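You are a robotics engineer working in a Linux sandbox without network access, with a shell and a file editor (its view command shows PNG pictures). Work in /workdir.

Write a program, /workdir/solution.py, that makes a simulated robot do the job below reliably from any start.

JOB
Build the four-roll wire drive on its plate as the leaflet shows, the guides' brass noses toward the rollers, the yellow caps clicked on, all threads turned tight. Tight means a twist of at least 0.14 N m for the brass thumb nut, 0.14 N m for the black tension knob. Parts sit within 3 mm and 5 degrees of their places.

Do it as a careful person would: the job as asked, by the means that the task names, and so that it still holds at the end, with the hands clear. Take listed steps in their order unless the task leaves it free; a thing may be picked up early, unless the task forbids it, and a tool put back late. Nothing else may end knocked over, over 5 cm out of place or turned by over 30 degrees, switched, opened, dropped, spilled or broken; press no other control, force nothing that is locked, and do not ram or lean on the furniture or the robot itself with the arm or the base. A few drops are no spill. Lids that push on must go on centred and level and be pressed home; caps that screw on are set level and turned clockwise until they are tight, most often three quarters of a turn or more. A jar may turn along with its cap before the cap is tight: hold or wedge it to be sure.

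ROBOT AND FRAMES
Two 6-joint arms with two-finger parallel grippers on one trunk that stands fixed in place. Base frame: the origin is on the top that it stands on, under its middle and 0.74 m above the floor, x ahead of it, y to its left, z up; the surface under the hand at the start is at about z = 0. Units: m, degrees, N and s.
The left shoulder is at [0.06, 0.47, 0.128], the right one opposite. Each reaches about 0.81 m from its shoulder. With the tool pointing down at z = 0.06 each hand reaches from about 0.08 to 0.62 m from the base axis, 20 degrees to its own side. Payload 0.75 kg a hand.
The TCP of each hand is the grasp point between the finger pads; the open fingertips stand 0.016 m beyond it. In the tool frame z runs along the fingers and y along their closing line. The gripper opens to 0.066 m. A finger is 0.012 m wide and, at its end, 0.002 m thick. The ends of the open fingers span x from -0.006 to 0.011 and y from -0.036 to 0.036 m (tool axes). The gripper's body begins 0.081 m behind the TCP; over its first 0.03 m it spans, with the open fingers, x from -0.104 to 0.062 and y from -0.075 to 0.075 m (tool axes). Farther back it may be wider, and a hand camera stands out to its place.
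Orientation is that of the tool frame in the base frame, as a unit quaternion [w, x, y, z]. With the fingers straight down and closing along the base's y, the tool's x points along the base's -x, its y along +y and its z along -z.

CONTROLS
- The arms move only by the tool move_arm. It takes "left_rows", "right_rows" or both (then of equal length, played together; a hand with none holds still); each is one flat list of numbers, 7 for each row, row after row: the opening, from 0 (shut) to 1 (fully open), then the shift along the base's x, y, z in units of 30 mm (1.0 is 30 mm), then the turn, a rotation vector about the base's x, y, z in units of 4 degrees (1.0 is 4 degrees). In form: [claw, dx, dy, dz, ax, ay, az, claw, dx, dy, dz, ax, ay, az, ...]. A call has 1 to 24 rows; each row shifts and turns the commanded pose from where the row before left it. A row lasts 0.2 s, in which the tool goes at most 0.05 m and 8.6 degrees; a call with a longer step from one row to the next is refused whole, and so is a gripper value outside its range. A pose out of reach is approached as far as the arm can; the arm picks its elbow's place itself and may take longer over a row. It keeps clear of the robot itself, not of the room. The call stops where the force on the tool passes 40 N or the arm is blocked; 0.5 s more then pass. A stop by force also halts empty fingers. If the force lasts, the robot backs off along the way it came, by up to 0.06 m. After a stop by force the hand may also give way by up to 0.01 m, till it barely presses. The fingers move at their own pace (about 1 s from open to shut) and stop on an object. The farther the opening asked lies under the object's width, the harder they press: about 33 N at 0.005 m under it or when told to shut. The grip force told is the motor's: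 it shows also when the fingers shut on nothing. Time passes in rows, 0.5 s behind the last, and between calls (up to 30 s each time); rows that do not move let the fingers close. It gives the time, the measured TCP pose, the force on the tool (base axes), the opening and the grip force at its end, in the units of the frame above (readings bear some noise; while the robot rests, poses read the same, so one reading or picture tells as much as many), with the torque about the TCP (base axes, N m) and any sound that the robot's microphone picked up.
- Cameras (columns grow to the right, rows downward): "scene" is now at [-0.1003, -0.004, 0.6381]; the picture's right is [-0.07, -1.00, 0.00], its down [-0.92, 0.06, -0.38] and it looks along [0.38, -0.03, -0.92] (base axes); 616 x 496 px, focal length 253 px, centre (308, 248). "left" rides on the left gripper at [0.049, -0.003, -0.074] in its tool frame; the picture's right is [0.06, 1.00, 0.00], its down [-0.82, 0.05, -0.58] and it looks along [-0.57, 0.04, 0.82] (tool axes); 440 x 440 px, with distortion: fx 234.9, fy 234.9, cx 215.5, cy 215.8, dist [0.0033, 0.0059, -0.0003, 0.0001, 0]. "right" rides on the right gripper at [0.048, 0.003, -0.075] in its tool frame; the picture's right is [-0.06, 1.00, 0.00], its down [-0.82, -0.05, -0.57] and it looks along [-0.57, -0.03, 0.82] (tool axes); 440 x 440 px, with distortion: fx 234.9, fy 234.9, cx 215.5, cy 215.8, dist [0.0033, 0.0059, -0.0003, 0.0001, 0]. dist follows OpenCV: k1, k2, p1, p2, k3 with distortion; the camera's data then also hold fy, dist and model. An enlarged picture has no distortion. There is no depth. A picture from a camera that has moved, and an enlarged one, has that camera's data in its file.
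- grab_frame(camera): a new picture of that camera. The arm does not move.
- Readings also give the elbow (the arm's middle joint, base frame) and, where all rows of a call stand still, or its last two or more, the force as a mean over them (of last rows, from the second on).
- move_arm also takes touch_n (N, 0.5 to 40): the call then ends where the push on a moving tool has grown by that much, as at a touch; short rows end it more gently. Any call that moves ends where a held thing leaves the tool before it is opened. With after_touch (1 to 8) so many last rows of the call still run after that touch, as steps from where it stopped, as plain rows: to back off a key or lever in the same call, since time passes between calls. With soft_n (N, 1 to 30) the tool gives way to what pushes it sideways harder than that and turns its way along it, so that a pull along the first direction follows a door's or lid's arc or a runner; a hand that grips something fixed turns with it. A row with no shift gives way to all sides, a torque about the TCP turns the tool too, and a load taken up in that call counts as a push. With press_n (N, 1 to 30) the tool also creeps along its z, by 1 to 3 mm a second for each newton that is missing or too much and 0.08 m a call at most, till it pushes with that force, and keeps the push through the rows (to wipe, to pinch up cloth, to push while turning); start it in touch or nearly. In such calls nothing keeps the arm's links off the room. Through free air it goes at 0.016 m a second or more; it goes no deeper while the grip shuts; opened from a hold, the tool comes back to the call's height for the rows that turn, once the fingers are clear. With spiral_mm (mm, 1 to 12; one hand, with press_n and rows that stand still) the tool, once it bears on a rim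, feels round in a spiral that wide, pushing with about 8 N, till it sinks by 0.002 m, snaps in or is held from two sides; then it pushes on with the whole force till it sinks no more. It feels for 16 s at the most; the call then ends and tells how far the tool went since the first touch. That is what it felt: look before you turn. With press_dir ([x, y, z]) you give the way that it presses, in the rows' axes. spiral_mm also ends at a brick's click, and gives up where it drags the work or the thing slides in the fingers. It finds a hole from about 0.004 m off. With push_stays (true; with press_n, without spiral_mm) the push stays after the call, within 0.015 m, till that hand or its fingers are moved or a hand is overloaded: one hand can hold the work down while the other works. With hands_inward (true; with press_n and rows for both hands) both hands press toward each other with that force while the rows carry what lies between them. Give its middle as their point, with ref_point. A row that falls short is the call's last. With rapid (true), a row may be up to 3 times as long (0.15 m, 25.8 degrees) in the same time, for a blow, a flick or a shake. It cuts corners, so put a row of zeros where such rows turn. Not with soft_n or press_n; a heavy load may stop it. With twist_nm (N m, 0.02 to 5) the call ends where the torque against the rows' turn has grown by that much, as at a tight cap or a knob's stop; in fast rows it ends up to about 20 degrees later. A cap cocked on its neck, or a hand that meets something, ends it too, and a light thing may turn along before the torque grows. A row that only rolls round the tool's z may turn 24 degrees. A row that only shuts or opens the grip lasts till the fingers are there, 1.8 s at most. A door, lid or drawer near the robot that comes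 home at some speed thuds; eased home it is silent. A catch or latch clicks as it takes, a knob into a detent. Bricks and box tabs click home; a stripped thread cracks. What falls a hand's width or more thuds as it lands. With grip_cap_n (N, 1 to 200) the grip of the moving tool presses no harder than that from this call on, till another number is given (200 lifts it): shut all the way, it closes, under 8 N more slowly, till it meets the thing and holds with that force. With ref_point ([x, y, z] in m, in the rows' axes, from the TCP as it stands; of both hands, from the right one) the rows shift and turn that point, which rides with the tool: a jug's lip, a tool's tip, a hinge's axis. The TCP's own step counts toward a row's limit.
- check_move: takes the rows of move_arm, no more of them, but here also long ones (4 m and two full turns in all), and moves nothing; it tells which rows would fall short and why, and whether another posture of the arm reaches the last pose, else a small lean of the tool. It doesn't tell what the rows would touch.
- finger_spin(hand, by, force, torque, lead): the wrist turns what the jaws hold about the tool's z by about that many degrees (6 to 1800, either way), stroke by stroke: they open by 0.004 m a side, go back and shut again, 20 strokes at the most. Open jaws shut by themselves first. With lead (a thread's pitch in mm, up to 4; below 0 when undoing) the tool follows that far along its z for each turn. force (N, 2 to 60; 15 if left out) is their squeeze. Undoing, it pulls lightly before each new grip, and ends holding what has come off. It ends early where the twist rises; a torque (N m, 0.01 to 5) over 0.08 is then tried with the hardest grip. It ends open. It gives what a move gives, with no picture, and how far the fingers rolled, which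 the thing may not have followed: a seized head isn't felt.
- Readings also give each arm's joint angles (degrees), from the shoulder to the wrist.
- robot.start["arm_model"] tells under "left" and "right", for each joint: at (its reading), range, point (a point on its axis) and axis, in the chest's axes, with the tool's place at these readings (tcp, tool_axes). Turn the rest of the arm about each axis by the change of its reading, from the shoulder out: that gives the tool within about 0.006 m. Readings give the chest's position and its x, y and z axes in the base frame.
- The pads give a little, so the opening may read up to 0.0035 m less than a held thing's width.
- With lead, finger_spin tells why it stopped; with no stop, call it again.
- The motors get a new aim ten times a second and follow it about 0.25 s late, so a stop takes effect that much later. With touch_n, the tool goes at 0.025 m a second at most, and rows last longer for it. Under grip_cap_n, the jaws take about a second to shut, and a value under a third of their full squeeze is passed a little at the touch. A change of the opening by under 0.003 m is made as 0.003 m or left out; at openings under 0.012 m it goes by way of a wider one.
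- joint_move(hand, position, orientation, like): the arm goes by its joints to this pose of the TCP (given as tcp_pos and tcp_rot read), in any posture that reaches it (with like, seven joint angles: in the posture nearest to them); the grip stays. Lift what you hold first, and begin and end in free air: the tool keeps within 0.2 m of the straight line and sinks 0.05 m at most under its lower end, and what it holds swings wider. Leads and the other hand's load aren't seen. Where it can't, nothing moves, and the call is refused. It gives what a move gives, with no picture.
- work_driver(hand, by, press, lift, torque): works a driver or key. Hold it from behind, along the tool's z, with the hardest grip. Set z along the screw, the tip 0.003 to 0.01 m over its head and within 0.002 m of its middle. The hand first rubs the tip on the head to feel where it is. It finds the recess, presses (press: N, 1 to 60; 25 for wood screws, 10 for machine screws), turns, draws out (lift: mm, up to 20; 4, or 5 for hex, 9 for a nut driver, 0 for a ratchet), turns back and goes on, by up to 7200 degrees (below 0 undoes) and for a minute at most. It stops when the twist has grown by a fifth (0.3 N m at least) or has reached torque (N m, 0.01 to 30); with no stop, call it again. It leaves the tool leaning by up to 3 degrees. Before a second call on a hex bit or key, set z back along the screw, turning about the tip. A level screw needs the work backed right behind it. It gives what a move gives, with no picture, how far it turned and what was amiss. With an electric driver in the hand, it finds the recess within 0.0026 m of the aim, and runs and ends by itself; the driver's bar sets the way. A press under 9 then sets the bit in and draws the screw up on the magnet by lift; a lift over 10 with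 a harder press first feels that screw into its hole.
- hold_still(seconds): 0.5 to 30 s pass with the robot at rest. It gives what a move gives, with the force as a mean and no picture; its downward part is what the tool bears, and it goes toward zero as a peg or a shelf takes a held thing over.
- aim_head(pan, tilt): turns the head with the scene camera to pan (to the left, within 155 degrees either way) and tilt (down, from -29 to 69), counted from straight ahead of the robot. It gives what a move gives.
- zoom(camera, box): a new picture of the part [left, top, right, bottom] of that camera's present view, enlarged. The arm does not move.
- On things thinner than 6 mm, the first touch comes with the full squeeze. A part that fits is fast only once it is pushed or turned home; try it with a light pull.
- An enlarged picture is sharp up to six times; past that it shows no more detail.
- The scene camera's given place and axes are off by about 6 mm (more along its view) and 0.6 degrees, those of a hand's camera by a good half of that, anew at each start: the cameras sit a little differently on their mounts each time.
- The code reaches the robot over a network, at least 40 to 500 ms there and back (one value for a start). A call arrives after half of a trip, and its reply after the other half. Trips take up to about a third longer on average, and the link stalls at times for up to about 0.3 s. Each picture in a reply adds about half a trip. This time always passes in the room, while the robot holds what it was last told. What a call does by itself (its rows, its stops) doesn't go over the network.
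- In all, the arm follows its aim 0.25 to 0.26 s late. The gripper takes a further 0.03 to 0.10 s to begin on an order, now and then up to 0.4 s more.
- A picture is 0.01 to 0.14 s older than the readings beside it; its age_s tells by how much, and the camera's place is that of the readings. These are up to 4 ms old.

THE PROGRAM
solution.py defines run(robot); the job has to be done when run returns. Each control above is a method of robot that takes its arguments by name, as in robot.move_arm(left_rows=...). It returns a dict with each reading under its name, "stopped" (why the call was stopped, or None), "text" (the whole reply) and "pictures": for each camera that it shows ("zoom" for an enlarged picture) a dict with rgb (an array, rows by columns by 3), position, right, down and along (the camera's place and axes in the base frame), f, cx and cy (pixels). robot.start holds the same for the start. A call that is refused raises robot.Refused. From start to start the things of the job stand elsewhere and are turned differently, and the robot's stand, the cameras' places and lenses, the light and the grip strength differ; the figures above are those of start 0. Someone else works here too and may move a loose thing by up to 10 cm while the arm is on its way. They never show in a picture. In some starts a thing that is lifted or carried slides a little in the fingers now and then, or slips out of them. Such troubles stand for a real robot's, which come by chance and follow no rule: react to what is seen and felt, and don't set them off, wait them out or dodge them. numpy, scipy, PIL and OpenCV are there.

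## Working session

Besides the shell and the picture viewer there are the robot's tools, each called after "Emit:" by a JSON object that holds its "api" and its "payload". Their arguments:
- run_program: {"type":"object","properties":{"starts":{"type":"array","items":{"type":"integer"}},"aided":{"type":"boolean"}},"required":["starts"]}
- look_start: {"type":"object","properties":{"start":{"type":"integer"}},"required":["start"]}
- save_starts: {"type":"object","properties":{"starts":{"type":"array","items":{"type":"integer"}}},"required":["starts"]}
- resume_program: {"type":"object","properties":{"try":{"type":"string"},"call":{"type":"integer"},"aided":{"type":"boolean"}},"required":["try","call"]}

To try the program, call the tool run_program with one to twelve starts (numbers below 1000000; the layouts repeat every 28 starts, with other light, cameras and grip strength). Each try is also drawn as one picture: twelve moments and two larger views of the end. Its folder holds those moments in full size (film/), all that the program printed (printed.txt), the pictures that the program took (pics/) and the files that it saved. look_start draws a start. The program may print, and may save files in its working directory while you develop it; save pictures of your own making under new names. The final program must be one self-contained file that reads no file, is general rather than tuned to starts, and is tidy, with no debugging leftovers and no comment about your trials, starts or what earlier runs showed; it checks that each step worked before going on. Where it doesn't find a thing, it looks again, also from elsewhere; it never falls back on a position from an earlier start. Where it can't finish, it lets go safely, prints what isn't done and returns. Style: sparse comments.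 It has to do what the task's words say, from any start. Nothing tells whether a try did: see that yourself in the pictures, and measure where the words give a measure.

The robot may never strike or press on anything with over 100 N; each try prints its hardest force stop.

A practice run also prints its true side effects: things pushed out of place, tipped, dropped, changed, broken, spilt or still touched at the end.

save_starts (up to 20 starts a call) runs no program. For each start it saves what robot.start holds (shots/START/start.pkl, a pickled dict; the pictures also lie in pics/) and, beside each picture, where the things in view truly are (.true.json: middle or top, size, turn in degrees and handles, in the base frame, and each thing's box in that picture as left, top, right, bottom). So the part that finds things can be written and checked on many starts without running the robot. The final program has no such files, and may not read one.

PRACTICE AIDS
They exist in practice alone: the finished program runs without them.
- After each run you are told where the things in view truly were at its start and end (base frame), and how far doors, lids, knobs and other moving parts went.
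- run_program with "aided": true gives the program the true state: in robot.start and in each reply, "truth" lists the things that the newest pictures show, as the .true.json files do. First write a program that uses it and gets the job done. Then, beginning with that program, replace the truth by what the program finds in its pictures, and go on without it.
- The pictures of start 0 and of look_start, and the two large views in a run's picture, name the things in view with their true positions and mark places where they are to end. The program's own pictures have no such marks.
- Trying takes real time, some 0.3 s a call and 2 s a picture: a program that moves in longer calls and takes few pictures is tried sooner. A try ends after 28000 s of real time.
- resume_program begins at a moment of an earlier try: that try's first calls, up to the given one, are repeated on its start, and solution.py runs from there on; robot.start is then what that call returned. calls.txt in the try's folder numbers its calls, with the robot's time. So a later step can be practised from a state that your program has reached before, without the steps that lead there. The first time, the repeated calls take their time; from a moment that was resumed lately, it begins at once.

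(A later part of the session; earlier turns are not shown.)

View /workdir/v/a.png

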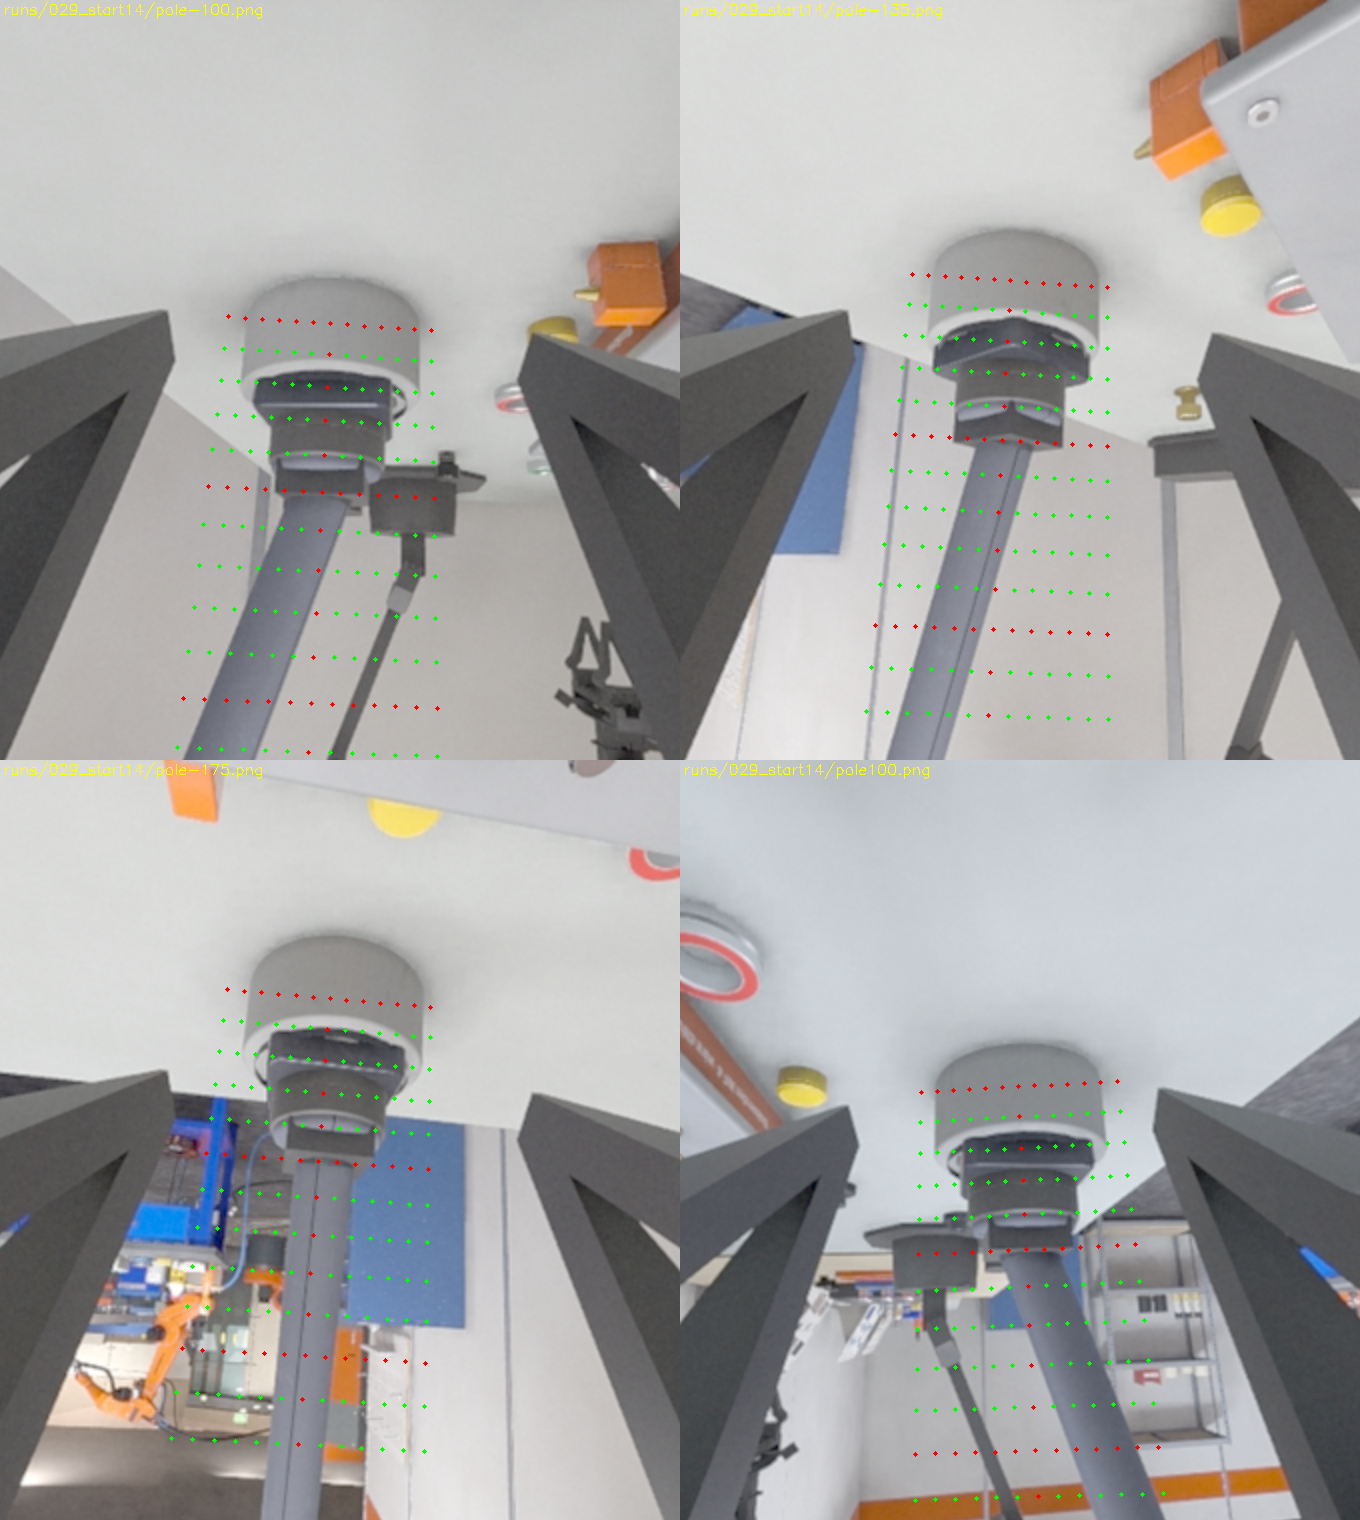

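```bash
cd /workdir && wc -l src/*.py && cat mk.sh && cat src/d_arm.py
```

```text
   78 src/a_geo.py
  205 src/b_shapes.py
  171 src/c_fit.py
  287 src/d_arm.py
   54 src/e_calib.py
  204 src/e_detect.py
  112 src/e_grasp.py
  148 src/f_bench.py
  572 src/g_job.py
 1831 total
#!/bin/bash
# lib.py: offline library; dev.py: logging build; final.py: tidy build
cd /workdir; cat src/[a-y]_*.py > lib.py; cat lib.py exp/dev.py > devsol.py; grep -v '#D$' lib.py | cat -s > /dev/null; python - <<'P'
import re
s=''.join(l for l in open('/workdir/lib.py') if not l.rstrip().endswith('#D'))
s=re.sub(r'\n{4,}','\n\n\n',s)
open('/workdir/final.py','w').write(s)
compile(s,'final','exec')
P
# ---------------------------------------------------------------- arms

FULL_OPENING = 66.0
FINGERTIP = 16.0
OUT_OF_REACH = "out of reach"
LEAST_FOLD = 8 * DEG  # an elbow that has gone through straight does not come back
LEARNING = np.array([0.3, 0.35, 0.3, 0.15, 0.15, 0.2])
STIFFNESS = np.array([205, 205, 205, 60, 60, 60]) * 1000.0

# Points on the gripper in the tool frame: the box that the robot keeps off the arm's stand; its rail, camera and bracket.
HAND_BOX = np.array([(x, y, z) for x in (-20, 32) for y in range(-62, 63, 31) for z in (-72, -126, -180)]
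                    + [(x, y, FINGERTIP) for x in (-2, 8) for y in (-40, 40)])
HAND = np.array([(x, y, -81) for x in (-30, 30) for y in range(-75, 76, 25)]
                + [(x, y, z) for x, z in ((48, -70), (70, -62), (70, -110)) for y in (-18, 0, 18)]
                + [(x, y, z) for x in (-104, -65) for y in (-50, 0, 50) for z in (-81, -140)], float)


class Trouble(Exception):
    """A step went wrong in a way that a fresh attempt may mend."""


class Arm:
    """One soft arm. Its poses are true ones: the motors' readings corrected by the calibration."""

    def __init__(self, robot, side, sounds):
        start = robot.start
        model = start["arm_model"][side]
        chest = np.array(start["chest position"])
        shoulder, elbow, wrist = (np.array(model["point"])[[1, 3, 5]] + chest) * 1000
        tcp = (model["tcp"] + chest) * 1000
        self.robot, self.side, self.hand = robot, side, 1 if side == "right" else -1
        self.shoulder, self.sounds = shoulder, sounds
        self.links = [np.linalg.norm(b - a) for a, b in ((shoulder, elbow), (elbow, wrist), (wrist, tcp))]
        outward = rot(UP * self.hand * model["at"][0] * DEG)[:, 0]
        self.bend = np.arctan2((elbow - shoulder) @ outward, (elbow - shoulder)[2]) - model["at"][1] * DEG
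        tool = pose(tcp, Rotation.from_matrix(np.array(model["tool_axes"]).T).as_matrix())
        self.reported_mount = inv(tool) @ View(start["pictures"][side]).reported
        self.mount = self.reported_mount
        self.errors = np.zeros(9)
        self.aim = tool
        self.park = tool_at((300, shoulder[1], 200), 0)
        self.learnt_lags = np.zeros((2, 6))
        self.tcp_as_read = np.zeros(3)
        self.opening = FULL_OPENING
        self.refused = []
        self.read(start)

    def forward(self, q):
        upper, fore, tool = self.links
        waist = rot(UP * self.hand * q[0])
        forearm = waist @ rot([0, q[1] + q[2], 0])
        turn = forearm @ rot(UP * self.hand * q[3]) @ rot([0, q[4], 0]) @ rot(UP * self.hand * q[5])
        elbow = self.shoulder + waist @ [np.sin(q[1] + self.bend), 0, np.cos(q[1] + self.bend)] * upper
        return pose(elbow + forearm[:, 2] * fore + turn[:, 2] * tool, turn)

    def inverse(self, T):
        upper, fore, tool = self.links
        wrist = T[:3, 3] - T[:3, 2] * tool - self.shoulder
        swing = np.arctan2(wrist[1], wrist[0])
        fold = np.arccos(np.clip((wrist @ wrist - upper ** 2 - fore ** 2) / (2 * upper * fore), -1, np.cos(LEAST_FOLD)))
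        rise = np.arctan2(np.hypot(*wrist[:2]), wrist[2]) - np.arctan2(fore * np.sin(fold), upper + fore * np.cos(fold))
        R = (rot(UP * swing) @ rot([0, rise + fold, 0])).T @ T[:3, :3]
        return np.array([self.hand * swing, rise - self.bend, fold + self.bend, self.hand * np.arctan2(R[1, 2], R[0, 2]),
                         np.arccos(np.clip(R[2, 2], -1, 1)), self.hand * np.arctan2(R[2, 1], -R[2, 0])])

    def misreading(self, q, errors=None):
        """How far the joints truly stand from their readings: fixed offsets and sag under gravity."""
        errors = self.errors if errors is None else errors
        upper, fore, tool = np.sin([q[1] + self.bend, q[1] + q[2], q[1] + q[2] + q[4]])
        sag = [0, errors[6] * (upper + fore - 1.5), errors[7] * (fore - 1), 0, errors[8] * tool, 0]
        return (errors[:6] + sag) * DEG

    def true_pose(self, q, errors=None):
        return self.forward(q + self.misreading(q, errors))

    def joints_for(self, T):
        q = self.inverse(T)
        return q - self.misreading(q - self.misreading(q))

    @property
    def tool(self):
        return self.true_pose(self.q)

    def ease(self, T):
        """Roughly the degrees by which a pose keeps off the stretched arm, the joints' limits and the robot's body."""
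        if any(are_near(T, refused, 10, 6) for refused in self.refused):
            return -9.0
        q = self.joints_for(T) / DEG
        fold = min(q[2], self.inverse(T)[2] / DEG) - self.bend / DEG
        as_read = self.forward(q * DEG)
        box = apply(as_read, HAND_BOX)
        out = np.hypot(*(box - self.shoulder)[:, :2].T)
        off_stand = min(np.maximum(out - radius, box[:, 2] - top).min() for radius, top in ((106, 116), (60, 200)))
        off_pole = np.hypot(*apply(as_read, HAND)[:, :2].T).min() - 55
        return min(fold - 12, 168 - q[2], 67 - q[1], q[1] + 70, 121 - q[4], q[4] - 15, 168 - abs(q[5]),
                   100 - abs(q[3]), 130 - abs(q[0]), off_stand / 2, off_pole / 2)

    def bearing(self, place):
        """Direction and distance of a place from the shoulder, seen from above."""
        x, y = np.asarray(place)[:2] - self.shoulder[:2]
        return np.arctan2(y, x) / DEG, np.hypot(x, y)

    def out_at(self, direction, distance, height):
        return np.r_[self.shoulder[:2] + distance * np.array([np.cos(direction * DEG), np.sin(direction * DEG)]), height]

    def jacobian(self, q, point=(0, 0, 0)):
        here = apply(self.forward(q), point)
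        return np.array([apply(self.forward(q + step), point) - here for step in 1e-5 * np.eye(6)]).T / 1e-5

    def lags(self, q):
        """Where friction and weight leave each joint beside its command: after turning down, and up."""
        load = self.bearing(self.forward(q)[:, 3])[1] / 500
        droop = np.array([0, 1.2 * load, 0.45, 0, 0, 0])
        slack = np.array([0.28, 0.3 + 0.42 * load, 0.45, 0.12, 0.15, 0.28])
        return np.array([droop + slack, droop - slack]) * DEG + self.learnt_lags

    def resting(self, q):
        """The command under which the joints stay at q without strain."""
        return q - self.lags(q).mean(0)

    def read(self, reply):
        self.reply = reply
        self.sounds += re.findall(r"snap|pop|crack", " ".join(re.findall(r"heard:.*", reply.get("text", ""))))
        q = np.array(reply[f"{self.side}_joint angles"])[[0, 1, 3, 4, 5, 6]] * DEG
        tcp = np.array(reply[f"{self.side}_tcp_pos"]) * 1000
        self.q = q + np.linalg.pinv(self.jacobian(q)) @ (tcp - apply(self.forward(q), self.tcp_as_read))
        self.width = reply[f"{self.side}_width"] * 1000
        self.twist = reply[f"{self.side}_moment"][2]
        self.force = np.array(reply[f"{self.side}_ft_force"]) #D

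    def rows(self, steps):
        return np.c_[np.full(len(steps), self.opening / FULL_OPENING), np.array(steps) / np.repeat([30, 4 * DEG], 3)]

    def steps(self, commands):
        """The shifts and turns that lead from the present command through these joint commands."""
        poses = [self.aim, *map(self.forward, commands)]
        return [np.r_[(b - a)[:3, 3], rotvec(b[:3, :3] @ a[:3, :3].T)] for a, b in zip(poses, poses[1:])]

    def reaches(self, T):
        """Whether the arm can come down to a pose; near its limits the robot is asked."""
        if self.ease(T) > 12:
            return True
        start, end = (self.joints_for(self.aloft(T, 180)) for T in (self.tool, T))
        way_down = [self.resting(self.joints_for(raised(T, height))) for height in (40, 0)]
        rows = self.rows(self.steps([*np.linspace(start, end, 6), *way_down]))
        verdict = self.robot.check_move(**{f"{self.side}_rows": rows.ravel().tolist()})["text"]
        if re.search(r"fall short: row [\d, ]*[78]", verdict) and "other arm" not in verdict:
            log('REFUSED', self.side, T[:3, 3], self.ease(T), verdict[:130]) #D
            self.refused.append(T)
            return False
        return True

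    def play(self, steps, **options):
        """Plays steps as rows; gives the reason if the arm did not get through them."""
        for batch in np.array_split(self.rows(steps), (len(steps) + 23) // 24):
            self.read(self.robot.move_arm(**{f"{self.side}_rows": batch.ravel().tolist()}, **options))
            if self.reply["stopped"] or OUT_OF_REACH in self.reply["text"]:
                self.aim = self.forward(self.resting(self.q))
                return self.reply["stopped"] or OUT_OF_REACH
        return None

    def send(self, commands):
        """Plays joint commands as rows, cutting up those that are too long for one."""
        steps = []
        for step in self.steps(commands):
            pieces = int(max(np.linalg.norm(step[:3]) / 49, np.linalg.norm(step[3:]) / (8.5 * DEG))) + 1
            steps += [step / pieces] * pieces
        self.aim = self.forward(commands[-1])
        reason = self.play(steps)
        if reason == OUT_OF_REACH:
            self.refused.append(self.true_pose(commands[-1] + self.lags(commands[-1]).mean(0)))
        if reason:
            raise Trouble(f"the {self.side} arm did not get there: {reason}")

    def follow(self, path, free=True):
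        """Leads the joints that have to move along a path, each command ahead by its lag, and relaxes them at the end."""
        commands, way, start, before, held = [], np.zeros(6), self.q, self.q, self.inverse(self.aim)
        for q in path:
            moving = np.abs(q - before) > 0.03 * DEG
            way, before = np.where(moving, np.sign(q - before), way), np.where(moving, q, before)
            down, up = self.lags(q)
            commands.append(np.select([way < 0, way > 0], [q - down, q - up], held))
        self.send(commands + 2 * commands[-1:] + [np.where(way, self.resting(q), held)])
        if free:
            stuck = np.abs(self.q - start) < 0.3 * np.abs(q - start) - 0.03 * DEG
            lesson = LEARNING * (1 + 1.5 * stuck) * np.clip(self.q - q, -0.3 * DEG, 0.3 * DEG)
            self.learnt_lags = np.clip(self.learnt_lags + lesson * [way < 0, way > 0], -0.6 * DEG, 0.6 * DEG)
        log('   follow', self.side, len(path), 'q', (self.q / DEG).round(0), 'way', way, 'lag', (self.q - commands[-1]) / DEG, 'dq', (self.q - q) / DEG, 'err', self.forward(self.q)[:3, 3] - self.forward(q)[:3, 3]) #D

    def glide(self, *poses, speed=42.0, free=True):
        """Moves by the joints through the poses at so many mm a row, slowing down at the end."""
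        path, start = [], self.q
        for goal in poses:
            end = self.joints_for(goal)
            knots = [self.forward(start + (end - start) * share) for share in np.linspace(0, 1, 7)]
            steps = np.array([step_of(inv(a) @ b) for a, b in zip(knots, knots[1:])]).reshape(6, 2, 3)
            count = int((np.linalg.norm(steps, axis=2) * 6 / [speed, 7.5 * DEG]).max()) + 1
            path += [start + (end - start) * share for share in np.arange(1, count + 1) / count]
            stride, start = (end - start) / count, end
        self.follow(path[:-1] + [end - 0.25 * stride, end], free)

    def inch(self, shift, point, spin=0.0, run_up=False):
        """Shifts a point of the tool a little, by the shoulder and the wrist, whose joints stick the least."""
        step = np.zeros(6)
        step[[1, 3, 4]] = np.linalg.solve(self.jacobian(self.q, point)[:, [1, 3, 4]], shift)
        step[5] = -self.hand * spin * DEG
        step[np.abs(step) < np.array([0, 0.06, 0, 0.08, 0.08, 0.4]) * DEG] = 0
        too_short = (np.abs(step) < 0.27 * DEG) * [0, 0, 0, 1, 1, 0]
        back = -np.sign(step) * too_short * 0.6 * DEG
        self.follow([self.q + step + back] * (2 if run_up and back.any() else 0) + [self.q + step])

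    def sinking(self, point):
        """How a point of the tool moves for each mm that the shoulder alone lowers it."""
        way = self.jacobian(self.q, point)[:, 1]
        return way / -way[2]

    def sink(self, depth, point):
        """Lowers a point of the tool by the shoulder alone, so that no other joint can jerk it aside."""
        step = np.eye(6)[1] * depth / -self.jacobian(self.q, point)[2, 1]
        self.follow([self.q + step * share for share in np.linspace(0, 1, int(abs(depth) / 4) + 2)[1:]], free=False)

    def press(self, force, point, wiggle=0.0):
        """Pushes straight down with a point of the tool, circling by so many mm meanwhile, and relaxes again."""
        down, up = self.lags(self.q)
        rest = self.resting(self.q)
        strain = -force * self.jacobian(self.q, point)[2] / STIFFNESS
        strain[1:3] += (down - up)[1:3] / 2
        phases = np.arange(10 if wiggle else 0) * np.pi / 4
        circle = np.outer(np.cos(phases), np.eye(6)[3]) + np.outer(np.sin(phases), np.eye(6)[4])
        self.send([rest + 0.5 * strain, rest + strain, *(rest + strain + circle * wiggle / self.links[2]),
                   rest + strain, rest + strain])
        self.relax()

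    def relax(self):
        self.send([self.resting(self.q)])

    @property
    def roll(self):
        """The wrist's roll in degrees, growing clockwise."""
        return self.hand * self.inverse(self.aim)[5] / DEG

    def roll_to(self, roll, **options):
        """Rolls the wrist alone; gives the reason if it stopped short."""
        by = roll - self.roll
        count = int(abs(by) / 20) + 1
        self.aim = self.aim @ upright((0, 0, 0), by)
        return self.play([np.r_[0, 0, 0, self.aim[:3, 2] * by * DEG / count]] * count, **options)

    def aloft(self, T, height):
        """A pose raised to at least this height, leaning where the arm would fall short."""
        T = raised(T, max(0.0, height - T[2, 3]))
        sideways = rot(UP * self.bearing(T[:3, 3])[0] * DEG)[:, 1]
        leaning = [pose(T[:3, 3], rot(-sideways * lean * DEG) @ T[:3, :3]) for lean in (0, 3, -3, 6, -6, 10, -10, 15, 20)]
        return max(leaning, key=lambda T: min(self.ease(T), 4))

    def back_off(self, height):
        """Lifts the hand from wherever a stop has left its command, and takes the command up again."""
        turn = rotvec(self.aloft(raised(self.tool, height), 0)[:3, :3] @ self.tool[:3, :3].T)
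        self.play([np.r_[UP * height, turn] / 6] * 6)
        self.jump(self.aloft(self.tool, 0))

    def jump(self, T):
        """Goes by the joints to a pose in free air, which also makes the command known exactly."""
        q = self.resting(self.joints_for(T))
        aim = self.forward(q)
        x, y, z, w = Rotation.from_matrix(aim[:3, :3]).as_quat()
        self.read(self.robot.joint_move(hand=self.side, position=(aim[:3, 3] / 1000).tolist(), orientation=[w, x, y, z],
                                        like=np.insert(q / DEG, 2, 0).tolist()))
        self.aim = aim

    def grip(self, opening):
        self.opening = opening
        self.send([self.inverse(self.aim)])

    def look(self, middle=(220, 220), size=440):
        """A picture of a square of the hand camera's view, with the camera's true pose."""
        left, top = (int(np.clip(c - size / 2, 0, 440 - size)) for c in middle)
        reply = self.robot.zoom(camera=self.side, box=[left, top, left + size, top + size])
        view = View(reply["pictures"]["zoom"])
        view.q = self.q = self.inverse(view.reported @ inv(self.reported_mount))
        tcp = apply(inv(self.forward(self.q)), np.array(self.reply[f"{self.side}_tcp_pos"]) * 1000)
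        self.tcp_as_read += 0.3 * np.clip(tcp - self.tcp_as_read, -0.7, 0.7)
        view.pose = self.tool @ self.mount
        view.fingers = [(fingers(self.width), inv(self.mount))]
        return view
```

```bash
cd /workdir && cat src/e_grasp.py src/f_bench.py
```

```text
# ---------------------------------------------------------------- grasps and the room they need

LEANS = (0, 10, -10, 20, -20, 30, -30)
RIGHTING_LEANS, LAYING_LEANS = (-45, 47, 50), (-70, 70, -90, 90, -110, 110, -130, -133, 135, 180)
EDGE_LEANS = (-35, -25, -15, -2, 2, 15, 25, 35)  # these take a part out of a tight spot with the fingers' edges
FEET = {DRIVE_GEAR: (42.0, 4.7), HUB_GEAR: (36.0, 4.7), NUT: (27.0, 3), KNOB: (19.5, 6)}  # width and height
PAD_DEPTH = 12.0


class Obstacle:
    """The upright box or cylinder round a solid, reaching down without end."""

    def __init__(self, corners, T):
        low, high = corners.min(0), corners.max(0)
        middle, half = (low + high)[:2] / 2, (high - low)[:2] / 2
        is_round = np.linalg.norm(corners[:, :2] - middle, axis=1).max() < 1.05 * half.min()
        self.radius = half.min() if is_round else 0.0
        self.half = half - self.radius
        self.to_own = inv(T @ pose((*middle, high[2])))

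    def distance(self, points):
        p = apply(self.to_own, points)
        beyond = np.abs(p[..., :2]) - self.half
        side = np.linalg.norm(np.maximum(beyond, 0), axis=-1) + np.minimum(beyond.max(-1), 0) - self.radius
        return np.hypot(np.maximum(side, 0), np.maximum(p[..., 2], 0)) + np.minimum(np.maximum(side, p[..., 2]), 0)


def clearance(obstacles, points, enough=30.0):
    """The least distance of each set of points (the last two axes) from the obstacles."""
    flat = points.reshape(-1, 3)
    least = np.full(len(flat), enough)
    for obstacle in obstacles:
        near = np.abs(flat @ obstacle.to_own[0, :3] + obstacle.to_own[0, 3]) < obstacle.half[0] + obstacle.radius + enough
        if near.any():
            least[near] = np.minimum(least[near], obstacle.distance(flat[near]))
    return least.reshape(points.shape[:-1]).min(-1)


def finger_points(opening):
    """Points along the fingers' edges, most closely toward their tips."""
    (lower, _), _, (upper, _), _ = fingers(opening)
    rim = np.r_[np.eye(4), [[0, 0.5, 0, 0.5]]]
    shares = np.r_[0:0.5:0.06, 0.6:1.01:0.2][:, None, None]
    points = np.r_[(rim @ (lower[:4] * (1 - shares) + lower[4:] * shares)).reshape(-1, 3), upper]
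    return np.r_[points, points * [1, -1, 1]]


class Grasp:
    """A way to hold a part: the hand turned about the part's axis and leaning about its closing line.

    With a skew the hand comes down askew to a guide, which the fingers turn straight as they shut.
    """

    def __init__(self, kind, turn, lean, skew, edge):
        self.kind, self.turn, self.lean, self.skew = kind, turn, lean, skew
        lengthwise = kind.is_guide and turn % 180 != 0
        self.width, pads = 23.0 if lengthwise else kind.grip_width, (0, 0, kind.grip_height + FINGERTIP - PAD_DEPTH)
        if lengthwise and abs(lean) < 60:  # above the noses
            pads = (-3.5 * np.sign(lean) * (lean in RIGHTING_LEANS), 0, 30)
        elif lengthwise or abs(lean) > (60 if kind in GEARS else 120):  # by the foot
            self.width, height = FEET.get(kind, (self.width, 6))
            pads = (0, 0, height)
        elif lean in RIGHTING_LEANS:
            pads += 1.5 * UP
        self.span = self.width + 0.4 * abs(skew)
        self.frame = upright((0, 0, 0), turn) @ pose(pads)
        across = 0 if kind in THREADED else 2.5
        if edge:
            across = 3 + edge * (9 if kind.is_guide and not lengthwise else 4)
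        self.hold = pose((across, 0, PAD_DEPTH)) @ inv(tool_at((0, 0, 0), 0, lean))
        self.style = (lean, edge, turn % kind.period if kind.is_guide else 0)
        self.awkwardness = min(5, (lean / 20) ** 2) + 4 * lengthwise + abs(skew) / 4 + 4 * abs(edge)
        self.opening = FULL_OPENING

    def tool(self, T):
        """The tool's pose for the part at pose T."""
        return T @ upright((0, 0, 0), self.skew) @ self.frame @ inv(self.hold)


def best_grasps(arms, obstacles, kind, T, lift, gaps, leans=LEANS, skews=(0,)):
    """For each arm and style of grasp, the cost and the best grasp that is free from a pose to so far above it."""
    turns = [(turn, skew) for turn in range(0, 360, 90 if kind.is_guide else 15) for skew in skews
             if not skew or kind.is_guide and turn % 180 == 0]
    grasps = [Grasp(kind, turn, lean, skew, edge) for lean in leans for turn, skew in turns
              for edge in ((-1, 1) if lean in EDGE_LEANS else (0,)) if not (skew and edge)]
    grasps = [grasp for grasp in grasps if abs(grasp.tool(T)[2, 1]) < 0.1 and grasp.tool(T)[2, 2] < -0.55]
    if not grasps:
        return {}
    tools = np.array([grasp.tool(T) for grasp in grasps])
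    close = [obstacle for obstacle in obstacles if obstacle.distance(T[:3, 3]) < 130]
    hands = np.array([apply(tool, HAND) for tool in tools])
    body_room = np.minimum(clearance(obstacles, hands), hands[..., 2].min(1) + 4)
    finger_room = np.array([clearance(close, np.array([apply(tool, finger_points(grasp.span + 2 * gap))
                                                       for grasp, tool in zip(grasps, tools)])) for gap in gaps])
    margins = np.minimum(finger_room, 1.5 * np.array(gaps)[:, None])
    best = {}
    for grasp, tool, room, margin in zip(grasps, tools, body_room, margins.T):
        grasp.opening = grasp.span + 2 * gaps[margin.argmax()]
        grasp.room = margin.max()
        if room < 10 or grasp.room < 1.5:
            continue
        for arm in arms:
            ease = min(arm.ease(tool), arm.ease(raised(tool, lift)))
            if ease < 0:
                continue
            twist = wrap(yaw_of(tool) + 180 - arm.bearing(T[:3, 3])[0])
            cost = grasp.awkwardness + 12 / grasp.room + 20 / room + 12 / (ease + 4) + (twist / 120) ** 2
            if cost < best.get((arm, grasp.style), (np.inf,))[0]:
                best[arm, grasp.style] = cost, grasp
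    return best


# ---------------------------------------------------------------- the bench

class Bench:
    """What is known of the plate, the loose parts and the leaflet, and the looking that keeps it up to date."""

    def __init__(self, robot):
        self.robot, self.sounds = robot, []
        self.arms = [Arm(robot, side, self.sounds) for side in ("left", "right")]
        self.lens = View(robot.start["pictures"]["scene"])
        self.parts, self.mounted, self.upset = [], [], set()
        self.stands = [lathe("mixed", (52, 0), (45, 60), sides=12)]
        self.stands += [lathe("mixed", *profile, at=arm.shoulder[:2], sides=12)
                        for arm in self.arms for profile in (((106, 0), (106, 22)), ((65, 0), (65, 160)))]
        self.stands += [block("mixed", (x - 200, x - 60), (y - 56, y + 56), (0, 70)) for x, y, _ in
                        (arm.shoulder for arm in self.arms)]
        self.calibration = self.leaflet = None
        self.head_error = np.eye(4)

    @property
    def plate(self):
        return self.calibration.plate

    def overlook(self, middle, width):
        """A picture from the scene camera; middle and width are in focal lengths from its axis."""
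        half = self.lens.size / self.lens.size[0] * min(width * self.lens.f, self.lens.size[0]) / 2
        middle = np.clip(self.lens.centre + np.array(middle) * self.lens.f, half, self.lens.size - half)
        box = np.round(np.r_[middle - half, middle + half]).astype(int).tolist()
        view = View(self.robot.zoom(camera="scene", box=box)["pictures"]["zoom"])
        view.pose = view.reported @ self.head_error
        view.fingers = [(fingers(arm.width), inv(view.pose) @ arm.tool) for arm in self.arms]
        return view

    def fixtures(self, view):
        """Everything known that is not a loose part and may cover the table in a view."""
        base = inv(view.pose)
        return [(self.stands, base), (LEAFLET, base @ self.leaflet), *view.fingers,
                ([(corners, "mixed") for corners, _ in plate_solids(UP, self.mounted)], base @ self.plate)]

    def obstacles(self, but=None):
        """What the hands must keep clear of, but for one loose part."""
        pole = lathe("mixed", (28, 0), (28, 700), at=(-10, 0), sides=12)
        bodies = [([*self.stands, pole], np.eye(4)), ([BEHIND_LEAFLET], self.leaflet),
                  (plate_solids(UP), self.plate), *((seat.kind.plain, self.plate @ seat.pose) for seat in self.mounted),
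                  *((part.stance.solids, part.frame) for part in self.parts if part is not but)]
        return [Obstacle(corners, T) for solids, T in bodies for corners, _ in solids]

    def free_spots(self):
        """Roomy places on the table, those between the two arms first."""
        grid = np.array([(x, y, 0) for x in range(90, 480, 15) for y in range(-330, 331, 15)], float)
        room = clearance(self.obstacles(), grid[:, None], 60.0)
        farther = np.max([np.hypot(*(grid - arm.shoulder)[:, :2].T) for arm in self.arms], axis=0)
        spots = []
        for k in np.argsort(farther - 3 * room):
            if len(spots) < 12 and room[k] > 36 and all(np.linalg.norm(grid[k] - spot) > 50 for spot in spots):
                spots.append(grid[k])
        return spots

    def take_in(self, views, farthest=np.inf):
        """Brings the list of loose parts up to date with what these views show."""
        kinds = [kind for kind in KINDS if any(seat.kind is kind and seat not in self.mounted for seat in SEATS)]
        stances = [stance for kind in kinds for stance in [kind.standing] + kind.lying * (kind in self.upset)]
        solid = [Obstacle(plate_solids(UP)[0][0], self.plate), Obstacle(BEHIND_LEAFLET[0], self.leaflet),
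                 *(Obstacle(corners, np.eye(4)) for corners, _ in self.stands)]
        found = []
        for view in views:
            fixtures = self.fixtures(view)
            colours = Colours(view, fixtures)
            places = [(stance, place) for stance in stances for place in likely_places(colours, stance)]
            places += [(stance, part.middle) for stance in stances for part in self.parts if part.kind is stance.kind]
            found += filter(None, (find_part(colours, fixtures, stance, place, farthest) for stance, place in places))
            self.parts = [part for part in self.parts if not colours.rules_out(part)]
        found = [part for part in found if clearance(solid, part.frame[None, :3, 3]) > part.kind.grip_width / 2 - 3]
        found = [new for new in distinct(found, self.parts) if new.score > LEAST_SCORE or any(map(new.confirms, self.parts))]
        found = [new for new in found if all(new.overrides(part) for part in self.parts if part.distance(new.middle) <= 22)]
        self.parts = found + [part for part in self.parts if all(part.distance(new.middle) > 22 for new in found)]
        for p in found: log('   found', p.kind.name, 'LYING' * p.stance.is_lying, p.frame[:3, 3], round(yaw_of(p.frame)), p.score, np.array(p.dbg)) #D
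        return found

    def doubt(self, part):
        part.score -= 0.15
        if part.score < LEAST_SCORE:
            self.parts.remove(part)

    def survey(self):
        self.take_in([self.overlook((aside, 0.08), 1.12) for aside in (-0.52, 0, 0.52)])

    def set_up(self):
        """Finds the plate, calibrates both arms and the scene camera on it, and finds the parts."""
        for arm in self.arms:
            arm.jump(arm.park)
        view, fit = self.find_plate()
        for arm in self.arms:
            self.calibrate(arm)
            arm.glide(arm.park)
        self.head_error = inv(view.reported) @ self.plate @ inv(fit.T)
        self.survey()

    def find_plate(self):
        for pan, tilt in ((0, 60), (0, 52), (15, 60), (-15, 60)):
            self.robot.aim_head(pan=pan, tilt=tilt)
            wide = self.overlook((0, 0.08), 1.12)
            T = inv(wide.reported) @ spot_plate(wide)
            close = self.overlook(T[:2, 3] / T[2, 3], 300 / T[2, 3])
            fit = Fit(close, plate_solids(inv(T)[:3, 3]), T, [6, 6, 8, 0.6, 0.6, 3], (16, 10, 6, 3, 2))
            log('plate', fit.support, fit.count, step_of(close.reported @ fit.T) / UNITS) #D
            if fit.support > 0.6 and fit.count > 150:
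                seen = close.reported @ fit.T
                self.leaflet = spot_leaflet(wide, seen)
                self.calibration = Calibration(self.arms, upright((*seen[:2, 3], PLATE_HEIGHT), yaw_of(seen)))
                return close, fit
        raise Trouble("the plate was not found")

    def see_plate(self, view, rough=False, seats=()):
        """Fits the plate in a hand camera's picture; None if too little of it shows."""
        T = inv(view.pose) @ self.plate
        solids, before = plate_solids(inv(T)[:3, 3], [*self.mounted, *seats]), view.fingers
        if rough:
            guesses = [T @ upright((0, 0, dz), yaw) for dz in (-14, 0, 14) for yaw in range(-9, 10, 3)]
            T, _ = sweep(view, solids, guesses, view.f * 0.22, 3, before=before)
            fit = Fit(view, solids, T, [10, 10, 10, 5, 5, 5], (10, 8, 6, 4, 2.5, 2), before=before)
        else:
            fit = Fit(view, solids, T, [3, 3, 3, 1, 1, 1], (5, 3, 2), before=before)
        log('see plate', fit.support, fit.count, step_of(inv(self.plate) @ view.pose @ fit.T) / UNITS) #D
        return fit if fit.support > 0.65 and fit.count > 60 else None

    def calibrate(self, arm):
        """Looks at the fingers, then at the plate from several sides."""
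        direction, distance = arm.bearing(self.plate[:3, 3])
        far = min(distance, 525)
        stations = [(0, far, 140, 0, 0), (7, far, 150, -60, 0), (0, distance - 190, 130, 0, 20),
                    (-7, far, 150, 60, 0), (0, far - 60, 170, 25, 0), (0, far - 60, 150, -25, 10)]
        fingers_seen = plate_seen = 0
        for aside, out, height, heading, lean in stations:
            arm.glide(tool_at(arm.out_at(direction + aside, out, height), direction + heading, lean))
            view = arm.look()
            if fingers_seen < 2:
                fingers_seen += self.calibration.see_fingers(arm, view)
            fit = self.see_plate(view, rough=True)
            if fit:
                plate_seen += 1
                self.calibration.of_plate.append(Sighting(arm, view, fit))
                self.calibration.solve()
                log('calib', self.calibration.x) #D
            if plate_seen >= 4 and fingers_seen:
                return
        raise Trouble(f"the {arm.side} hand camera could not be calibrated")
```

```bash
cd /workdir && sed -n 1,300p src/g_job.py
```

```text
# ---------------------------------------------------------------- the job

CARRY_HEIGHT = 150.0
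HOVER = 42.0
PICK_GAPS, RELEASE_GAPS = (8, 5, 3), (4.5, 2.5)
ATTEMPTS = 9
STROKE_END = 160.0
TIGHT = 0.14
WRIST_FRICTION = 0.07


class Load:
    """A part in the fingers, with its hold as the hand camera last saw it."""

    def __init__(self, arm, grasp):
        self.arm, self.grasp, self.kind, self.hold = arm, grasp, grasp.kind, grasp.hold
        self.solids = [(apply(inv(grasp.frame), corners), material) for corners, material in self.kind.fine]
        self.phase, self.support = 0.0, None
        self.is_fast = False
        self.misses = 0

    @property
    def is_held(self):
        return self.arm.opening == 0 and -3.5 < self.arm.width - self.grasp.width < 1.5

    @property
    def in_camera(self):
        return inv(self.arm.mount) @ self.hold @ upright((0, 0, 0), self.phase)

    @property
    def foot(self):
        """The part's pose in the tool frame."""
        return self.hold @ inv(self.grasp.frame)

    @property
    def is_askew(self):
        slide = step_of(inv(self.grasp.hold) @ self.hold)
        return np.linalg.norm(slide[:3]) > 7 or abs(slide[4]) > (5 if self.kind in THREADED else 13) * DEG

    def look(self):
        view = self.arm.look()
        view.fingers.append((self.solids, self.in_camera))
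        return view

    def measure(self):
        """Looks at how the part lies in the fingers; tells whether that has changed."""
        arm = self.arm
        if not self.is_held:
            raise Trouble(f"the {self.kind.name} is not in the fingers")
        if self.grasp.lean not in LEANS:
            return False
        middle = self.in_camera[:3, 3]
        view = arm.look(220 + middle[:2] / middle[2] * 235, 180)
        scene = {"before" if self.kind in GEARS else "behind": view.fingers}
        as_before = Fit(view, self.solids, self.in_camera, [0.005] * 6, (2,), **scene).support if self.support else 0.0
        log('hold kept', as_before, self.support) #D
        if as_before > 0.85 * (self.support or 1):
            return False
        toothed = self.kind.period and not self.kind.is_guide
        phases = np.linspace(-0.5, 0.5, 7)[1:] * self.kind.period if toothed else [0]
        fits = []
        for pitch in (0, -6, 6, -13, 13, -22, 22):
            tipped = inv(arm.mount) @ self.hold @ pose(turn=rot([0, pitch * DEG, 0]))
            guesses = [pose(tipped[:3, 3] * farther) @ tipped @ upright((0, 0, 0), phase)
                       for phase in phases for farther in (-0.04, 0, 0.04)]
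            T, _ = sweep(view, self.solids, guesses, 30, 2, **scene)
            fits.append(Fit(view, self.solids, T, [3, 3, 3, 0.5, 2, 3], (6, 4, 3, 2, 2), **scene))
            if fits[-1].support > 0.9 * (self.support or 0.65):
                break
        fit = max(fits, key=lambda fit: fit.support - 0.005 * tilt_of(inv(self.in_camera) @ fit.T))
        seen = arm.mount @ fit.T
        log('hold', len(fits), fit.support, fit.count, step_of(inv(self.grasp.hold) @ seen) / UNITS, 'width', arm.width) #D
        if fit.support < as_before + 0.12:
            return False
        self.support = fit.support
        self.phase = 0.0 if self.kind.is_guide else yaw_of(inv(self.grasp.hold) @ seen)
        self.hold = seen @ upright((0, 0, 0), -self.phase)
        return True


class Job:
    def __init__(self, robot):
        self.robot, self.bench = robot, Bench(robot)
        self.arm, self.load = self.bench.arms[0], None
        self.tried, self.relayed, self.begun = Counter(), [], False

    # ---- moving about

    def travel(self, arm, goal):
        """Takes a hand up, across and down to a pose, with the other hand out of its way."""
        if arm is not self.arm:
            if not are_near(self.arm.tool, self.arm.park, 30, 30):
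                self.travel(self.arm, self.arm.park)
            self.arm = arm
            arm.jump(arm.park)  # a stop of the other arm has reset this one's command too
        if np.hypot(*(arm.tool - goal)[:2, 3]) < 15 and np.linalg.norm(step_of(inv(goal) @ arm.tool)[3:]) < 15 * DEG:
            return arm.glide(goal)
        start, end = arm.aloft(arm.tool, CARRY_HEIGHT), arm.aloft(goal, CARRY_HEIGHT)
        obstacles, hand = self.bench.obstacles(), np.r_[HAND, finger_points(FULL_OPENING)[::9] + 15 * UP]
        routes = []
        for limit in (800, 500, 440, 380, 320):
            route = [self.between(arm, start, end, share, limit) for share in (0.15, 0.5, 0.85)]
            knots = [arm.joints_for(T) for T in (start, *route, end)]
            passing = [arm.true_pose(a + (b - a) * share) for a, b in zip(knots, knots[1:]) for share in (0.3, 0.65, 1)]
            room = clearance(obstacles, np.array([apply(T, hand) for T in passing]), 15.0).min()
            routes.append((room + 3 * min(3, *map(arm.ease, passing)), route))
        log('travel', arm.side, [round(r[0], 1) for r in routes]) #D
        best = max(merit for merit, _ in routes)
        arm.glide(start, *next(route for merit, route in routes if merit > best - 1), end, goal)

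    @staticmethod
    def between(arm, start, end, share, limit):
        a, b = arm.joints_for(start), arm.joints_for(end)
        T = arm.true_pose(a + (b - a) * share)
        direction, distance = arm.bearing(T[:3, 3])
        return pose(arm.out_at(direction, np.clip(distance, 225, limit), max(T[2, 3], CARRY_HEIGHT)), T[:3, :3])

    def let_go(self):
        arm, opening, self.load = self.arm, self.load.grasp.opening, None
        arm.grip(opening)
        arm.glide(arm.aloft(raised(arm.tool, 30), 0), speed=12)

    # ---- planning

    def picks(self, part):
        bench = self.bench
        leans = LEANS + (RIGHTING_LEANS + EDGE_LEANS) * (part.kind in bench.upset)
        if part.stance.is_lying:
            leans = RIGHTING_LEANS + LAYING_LEANS
        return best_grasps(bench.arms, bench.obstacles(part), part.kind, part.pose, HOVER, PICK_GAPS, leans, (0, 25, -25))

    def mounts(self, seat):
        bench = self.bench
        return best_grasps(bench.arms, bench.obstacles(), seat.kind, bench.plate @ seat.pose, seat.top - seat.height + 10,
                           RELEASE_GAPS, (0,) if seat.kind in THREADED else LEANS)

    def relays(self, stances, ways_on):
        """For each arm and style of grasp, the best way to set a part down so that it can be taken anew for a way on."""
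        best = {}
        for spot in self.bench.free_spots()[::2 if len(stances) > 2 else 1]:
            for part in (Part(stance, upright(spot, yaw)) for stance in stances for yaw in range(0, stance.period or 1, 45)):
                there = self.picks(part)
                onward = min((cost + ways_on[key][0] for key, (cost, _) in there.items() if key in ways_on), default=200)
                onward += 6 * sum(part.distance(earlier.middle) < 40 for earlier in self.relayed)
                for key, (cost, grasp) in there.items():
                    if cost + onward < best.get(key, (np.inf,))[0]:
                        best[key] = cost + onward, grasp, part
        return best

    def ways_on(self, seat):
        """Ever longer ways for a part in the hand: onto its seat, by standing it down, by laying it down elsewhere."""
        ways = self.mounts(seat)
        yield ways
        for stances in ([seat.kind.standing], seat.kind.lying * (seat.kind in self.bench.upset)):
            ways = self.relays(stances, ways)
            yield ways

    def plan(self, seat):
        """The arm, the part and the grasp to begin with; None if no known part can be taken."""
        def bother(arm, tool):
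            off = step_of(inv(raised(tool, HOVER)) @ arm.tool)
            camera_is_low = tool[2, 0] < -0.6
            return min(1.0, np.linalg.norm(off[:3]) / 50 + np.linalg.norm(off[3:])) + 2 * camera_is_low

        def picks():
            return [(cost + self.tried[key] + bother(key[0], grasp.tool(part.pose)) - 8 * min(part.score, 0.75), key, part, grasp)
                    for part in self.bench.parts if part.kind is seat.kind for key, (cost, grasp) in self.picks(part).items()]

        options = picks()
        for onward in self.ways_on(seat) if options else ():
            while plans := [(cost + onward[key][0], key[0], *rest) for cost, key, *rest in options if key in onward]:
                _, arm, part, grasp = min(plans, key=lambda plan: plan[0])
                if arm.reaches(grasp.tool(part.pose)):
                    return arm, part, grasp
                options = picks()
        return None

    # ---- fetching

    def search(self, seat):
        """Looks ever more thoroughly for a part for the seat, and gives the plan for it."""
        bench = self.bench
        bench.upset.add(seat.kind)
        self.travel(self.arm, self.arm.park)
        bench.survey()
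        for arm in bench.arms:
            arm.refused.clear()
        stations = [(arm, (x, -arm.hand * y, 190)) for y in (60, 260, 480) for x in (380, 200) for arm in bench.arms]
        for arm, place in stations:
            plan = self.plan(seat)
            if plan:
                return plan
            station = arm.aloft(tool_at(place, arm.bearing(place)[0], -15), 0)
            if arm.ease(station) > 0 and clearance(bench.obstacles(), apply(station, HAND)) > 20:
                self.travel(arm, station)
                bench.take_in([arm.look()], 400)
        raise Trouble(f"no {seat.kind.name} was found within reach")

    def approach(self, seat):
        """Brings an open hand over a part for the seat, until the hand's own camera sees it there; gives the plan."""
        bench, in_sight = self.bench, []
        for _ in range(10):
            arm, part, grasp = self.plan(seat) or self.search(seat)
            log('plan', seat.name, arm.side, part.pose[:3, 3], 'pick', grasp.turn, grasp.lean, grasp.room, grasp.opening) #D
            hover = raised(grasp.tool(part.pose), HOVER)
            if part in in_sight and are_near(arm.tool, hover, 20, 20):
                return arm, part, grasp
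            arm.opening = FULL_OPENING
            self.tried[arm, grasp.style] += 1
            self.travel(arm, hover)
            in_sight = bench.take_in([arm.look()], 230)
            if part in bench.parts:
                log('UNSEEN', part.kind.name, part.pose[:3, 3], part.score) #D
                bench.doubt(part)
            else:
                self.tried[arm, grasp.style] -= 1
        raise Trouble(f"the hand did not get over the {seat.kind.name}")

    def fetch(self, seat):
        bench = self.bench
        arm, part, grasp = self.approach(seat)
        self.tried[arm, grasp.style] += 1
        hover = raised(grasp.tool(part.pose), HOVER)
        arm.opening = grasp.opening
        arm.glide(hover, raised(hover, 4 - HOVER), speed=14)
        view = arm.look()
        kind, solids, fixtures = part.kind, part.stance.seen(inv(view.pose) @ part.frame), bench.fixtures(view)
        T, _ = sweep(view, solids, [inv(view.pose) @ part.frame], 8, 2, before=fixtures)
        fit = Fit(view, solids, T, [1, 1, 1, 0.2, 0.2, 5], (5, 2.5, 2), before=fixtures, spacing=2.0)
        colours = Colours(view, fixtures)
        coloured = max(colours.share_coloured(part.stance, fit.T, material) for material in kind.colours)
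        log('at part', fit.support, coloured, (view.pose @ fit.T)[:3, 3], (view.pose @ fit.T - part.frame)[:3, 3]) #D
        is_seen = fit.support > 0.25 and fit.support + coloured > 0.75
        if not is_seen and coloured < 0.35 and colours.share_shown(part.stance, inv(view.pose) @ part.frame) > 0.15:
            raise Trouble(f"the {kind.name} is not between the fingers")
        bench.parts.remove(part)
        self.close_on(grasp, view.pose @ fit.T @ part.stance.rest if is_seen else part.pose)
        arm.glide(hover, speed=20)
        self.load.measure()

    def close_on(self, grasp, T):
        """Centres the open fingers on the part at pose T and shuts them."""
        arm, pads = self.arm, grasp.hold[:3, 3]
        for _ in range(6):
            miss = apply(T, grasp.frame[:3, 3]) - apply(arm.tool, pads)
            log('  centre', miss) #D
            if np.abs(miss).max() < 1.0:
                break
            arm.inch(miss, pads)
        arm.grip(0)
        self.load = Load(arm, grasp)
        log('gripped', arm.width, arm.reply[arm.side + '_grip_force']) #D
        if not self.load.is_held:
            raise Trouble(f"the fingers missed the {grasp.kind.name}")

    def set_down(self, seat):
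        """Puts the load on a free spot of the table, to be taken anew."""
        arm, load, bench = self.arm, self.load, self.bench
        key = arm, load.grasp.style
        for _ in range(6):
            relay = next((ways[key] for ways in islice(self.ways_on(seat), 1, None) if key in ways), None)
            if not relay:
                break
            _, load.grasp, part = relay
            log('RELAY', arm.side, part.middle, part.stance.is_lying, load.grasp.turn, load.grasp.lean) #D
            if not arm.reaches(load.grasp.tool(part.pose)):
                continue
            self.travel(arm, arm.aloft(raised(part.pose, HOVER) @ inv(load.foot), 0))
            bench.take_in([load.look()], 230)
            if all(other.distance(part.middle) > 45 for other in bench.parts):
                load.measure()
                arm.glide(raised(part.pose, 5) @ inv(load.foot), speed=14)
                arm.sink((arm.tool @ load.foot - part.pose)[2, 3] + 4, load.foot[:3, 3])
                bench.parts.append(part)
                self.relayed.append(part)
                return self.let_go()
        raise Trouble(f"there is no room to set the {load.kind.name} down")

    # ---- mounting

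    def locate(self, seats=()):
        """The plate's pose as the working hand sees it."""
        view = (self.load or self.arm).look()
        fit = self.bench.see_plate(view, seats=seats)
        return view.pose @ fit.T if fit else self.bench.plate

    def foot_height(self, plate):
        return (inv(plate) @ self.arm.tool @ self.load.foot)[2, 3]

    def hover_over(self, seat):
        """Brings the load over its peg, at the place from where the shoulder alone can lower it."""
        arm, load = self.arm, self.load
        for _ in range(3):
            entry = raised(self.bench.plate @ seat.pose, seat.entry - seat.height)
            tool = load.grasp.tool(entry) if seat.kind in THREADED else entry @ inv(load.foot)
            tool = pose(entry[:3, 3] - (tool @ load.foot)[:3, 3]) @ tool
            if load.is_askew or arm.ease(tool) < -2:
                load.misses += 2
                raise Trouble(f"the {seat.kind.name} has slid in the fingers")
            q = arm.joints_for(tool)
```

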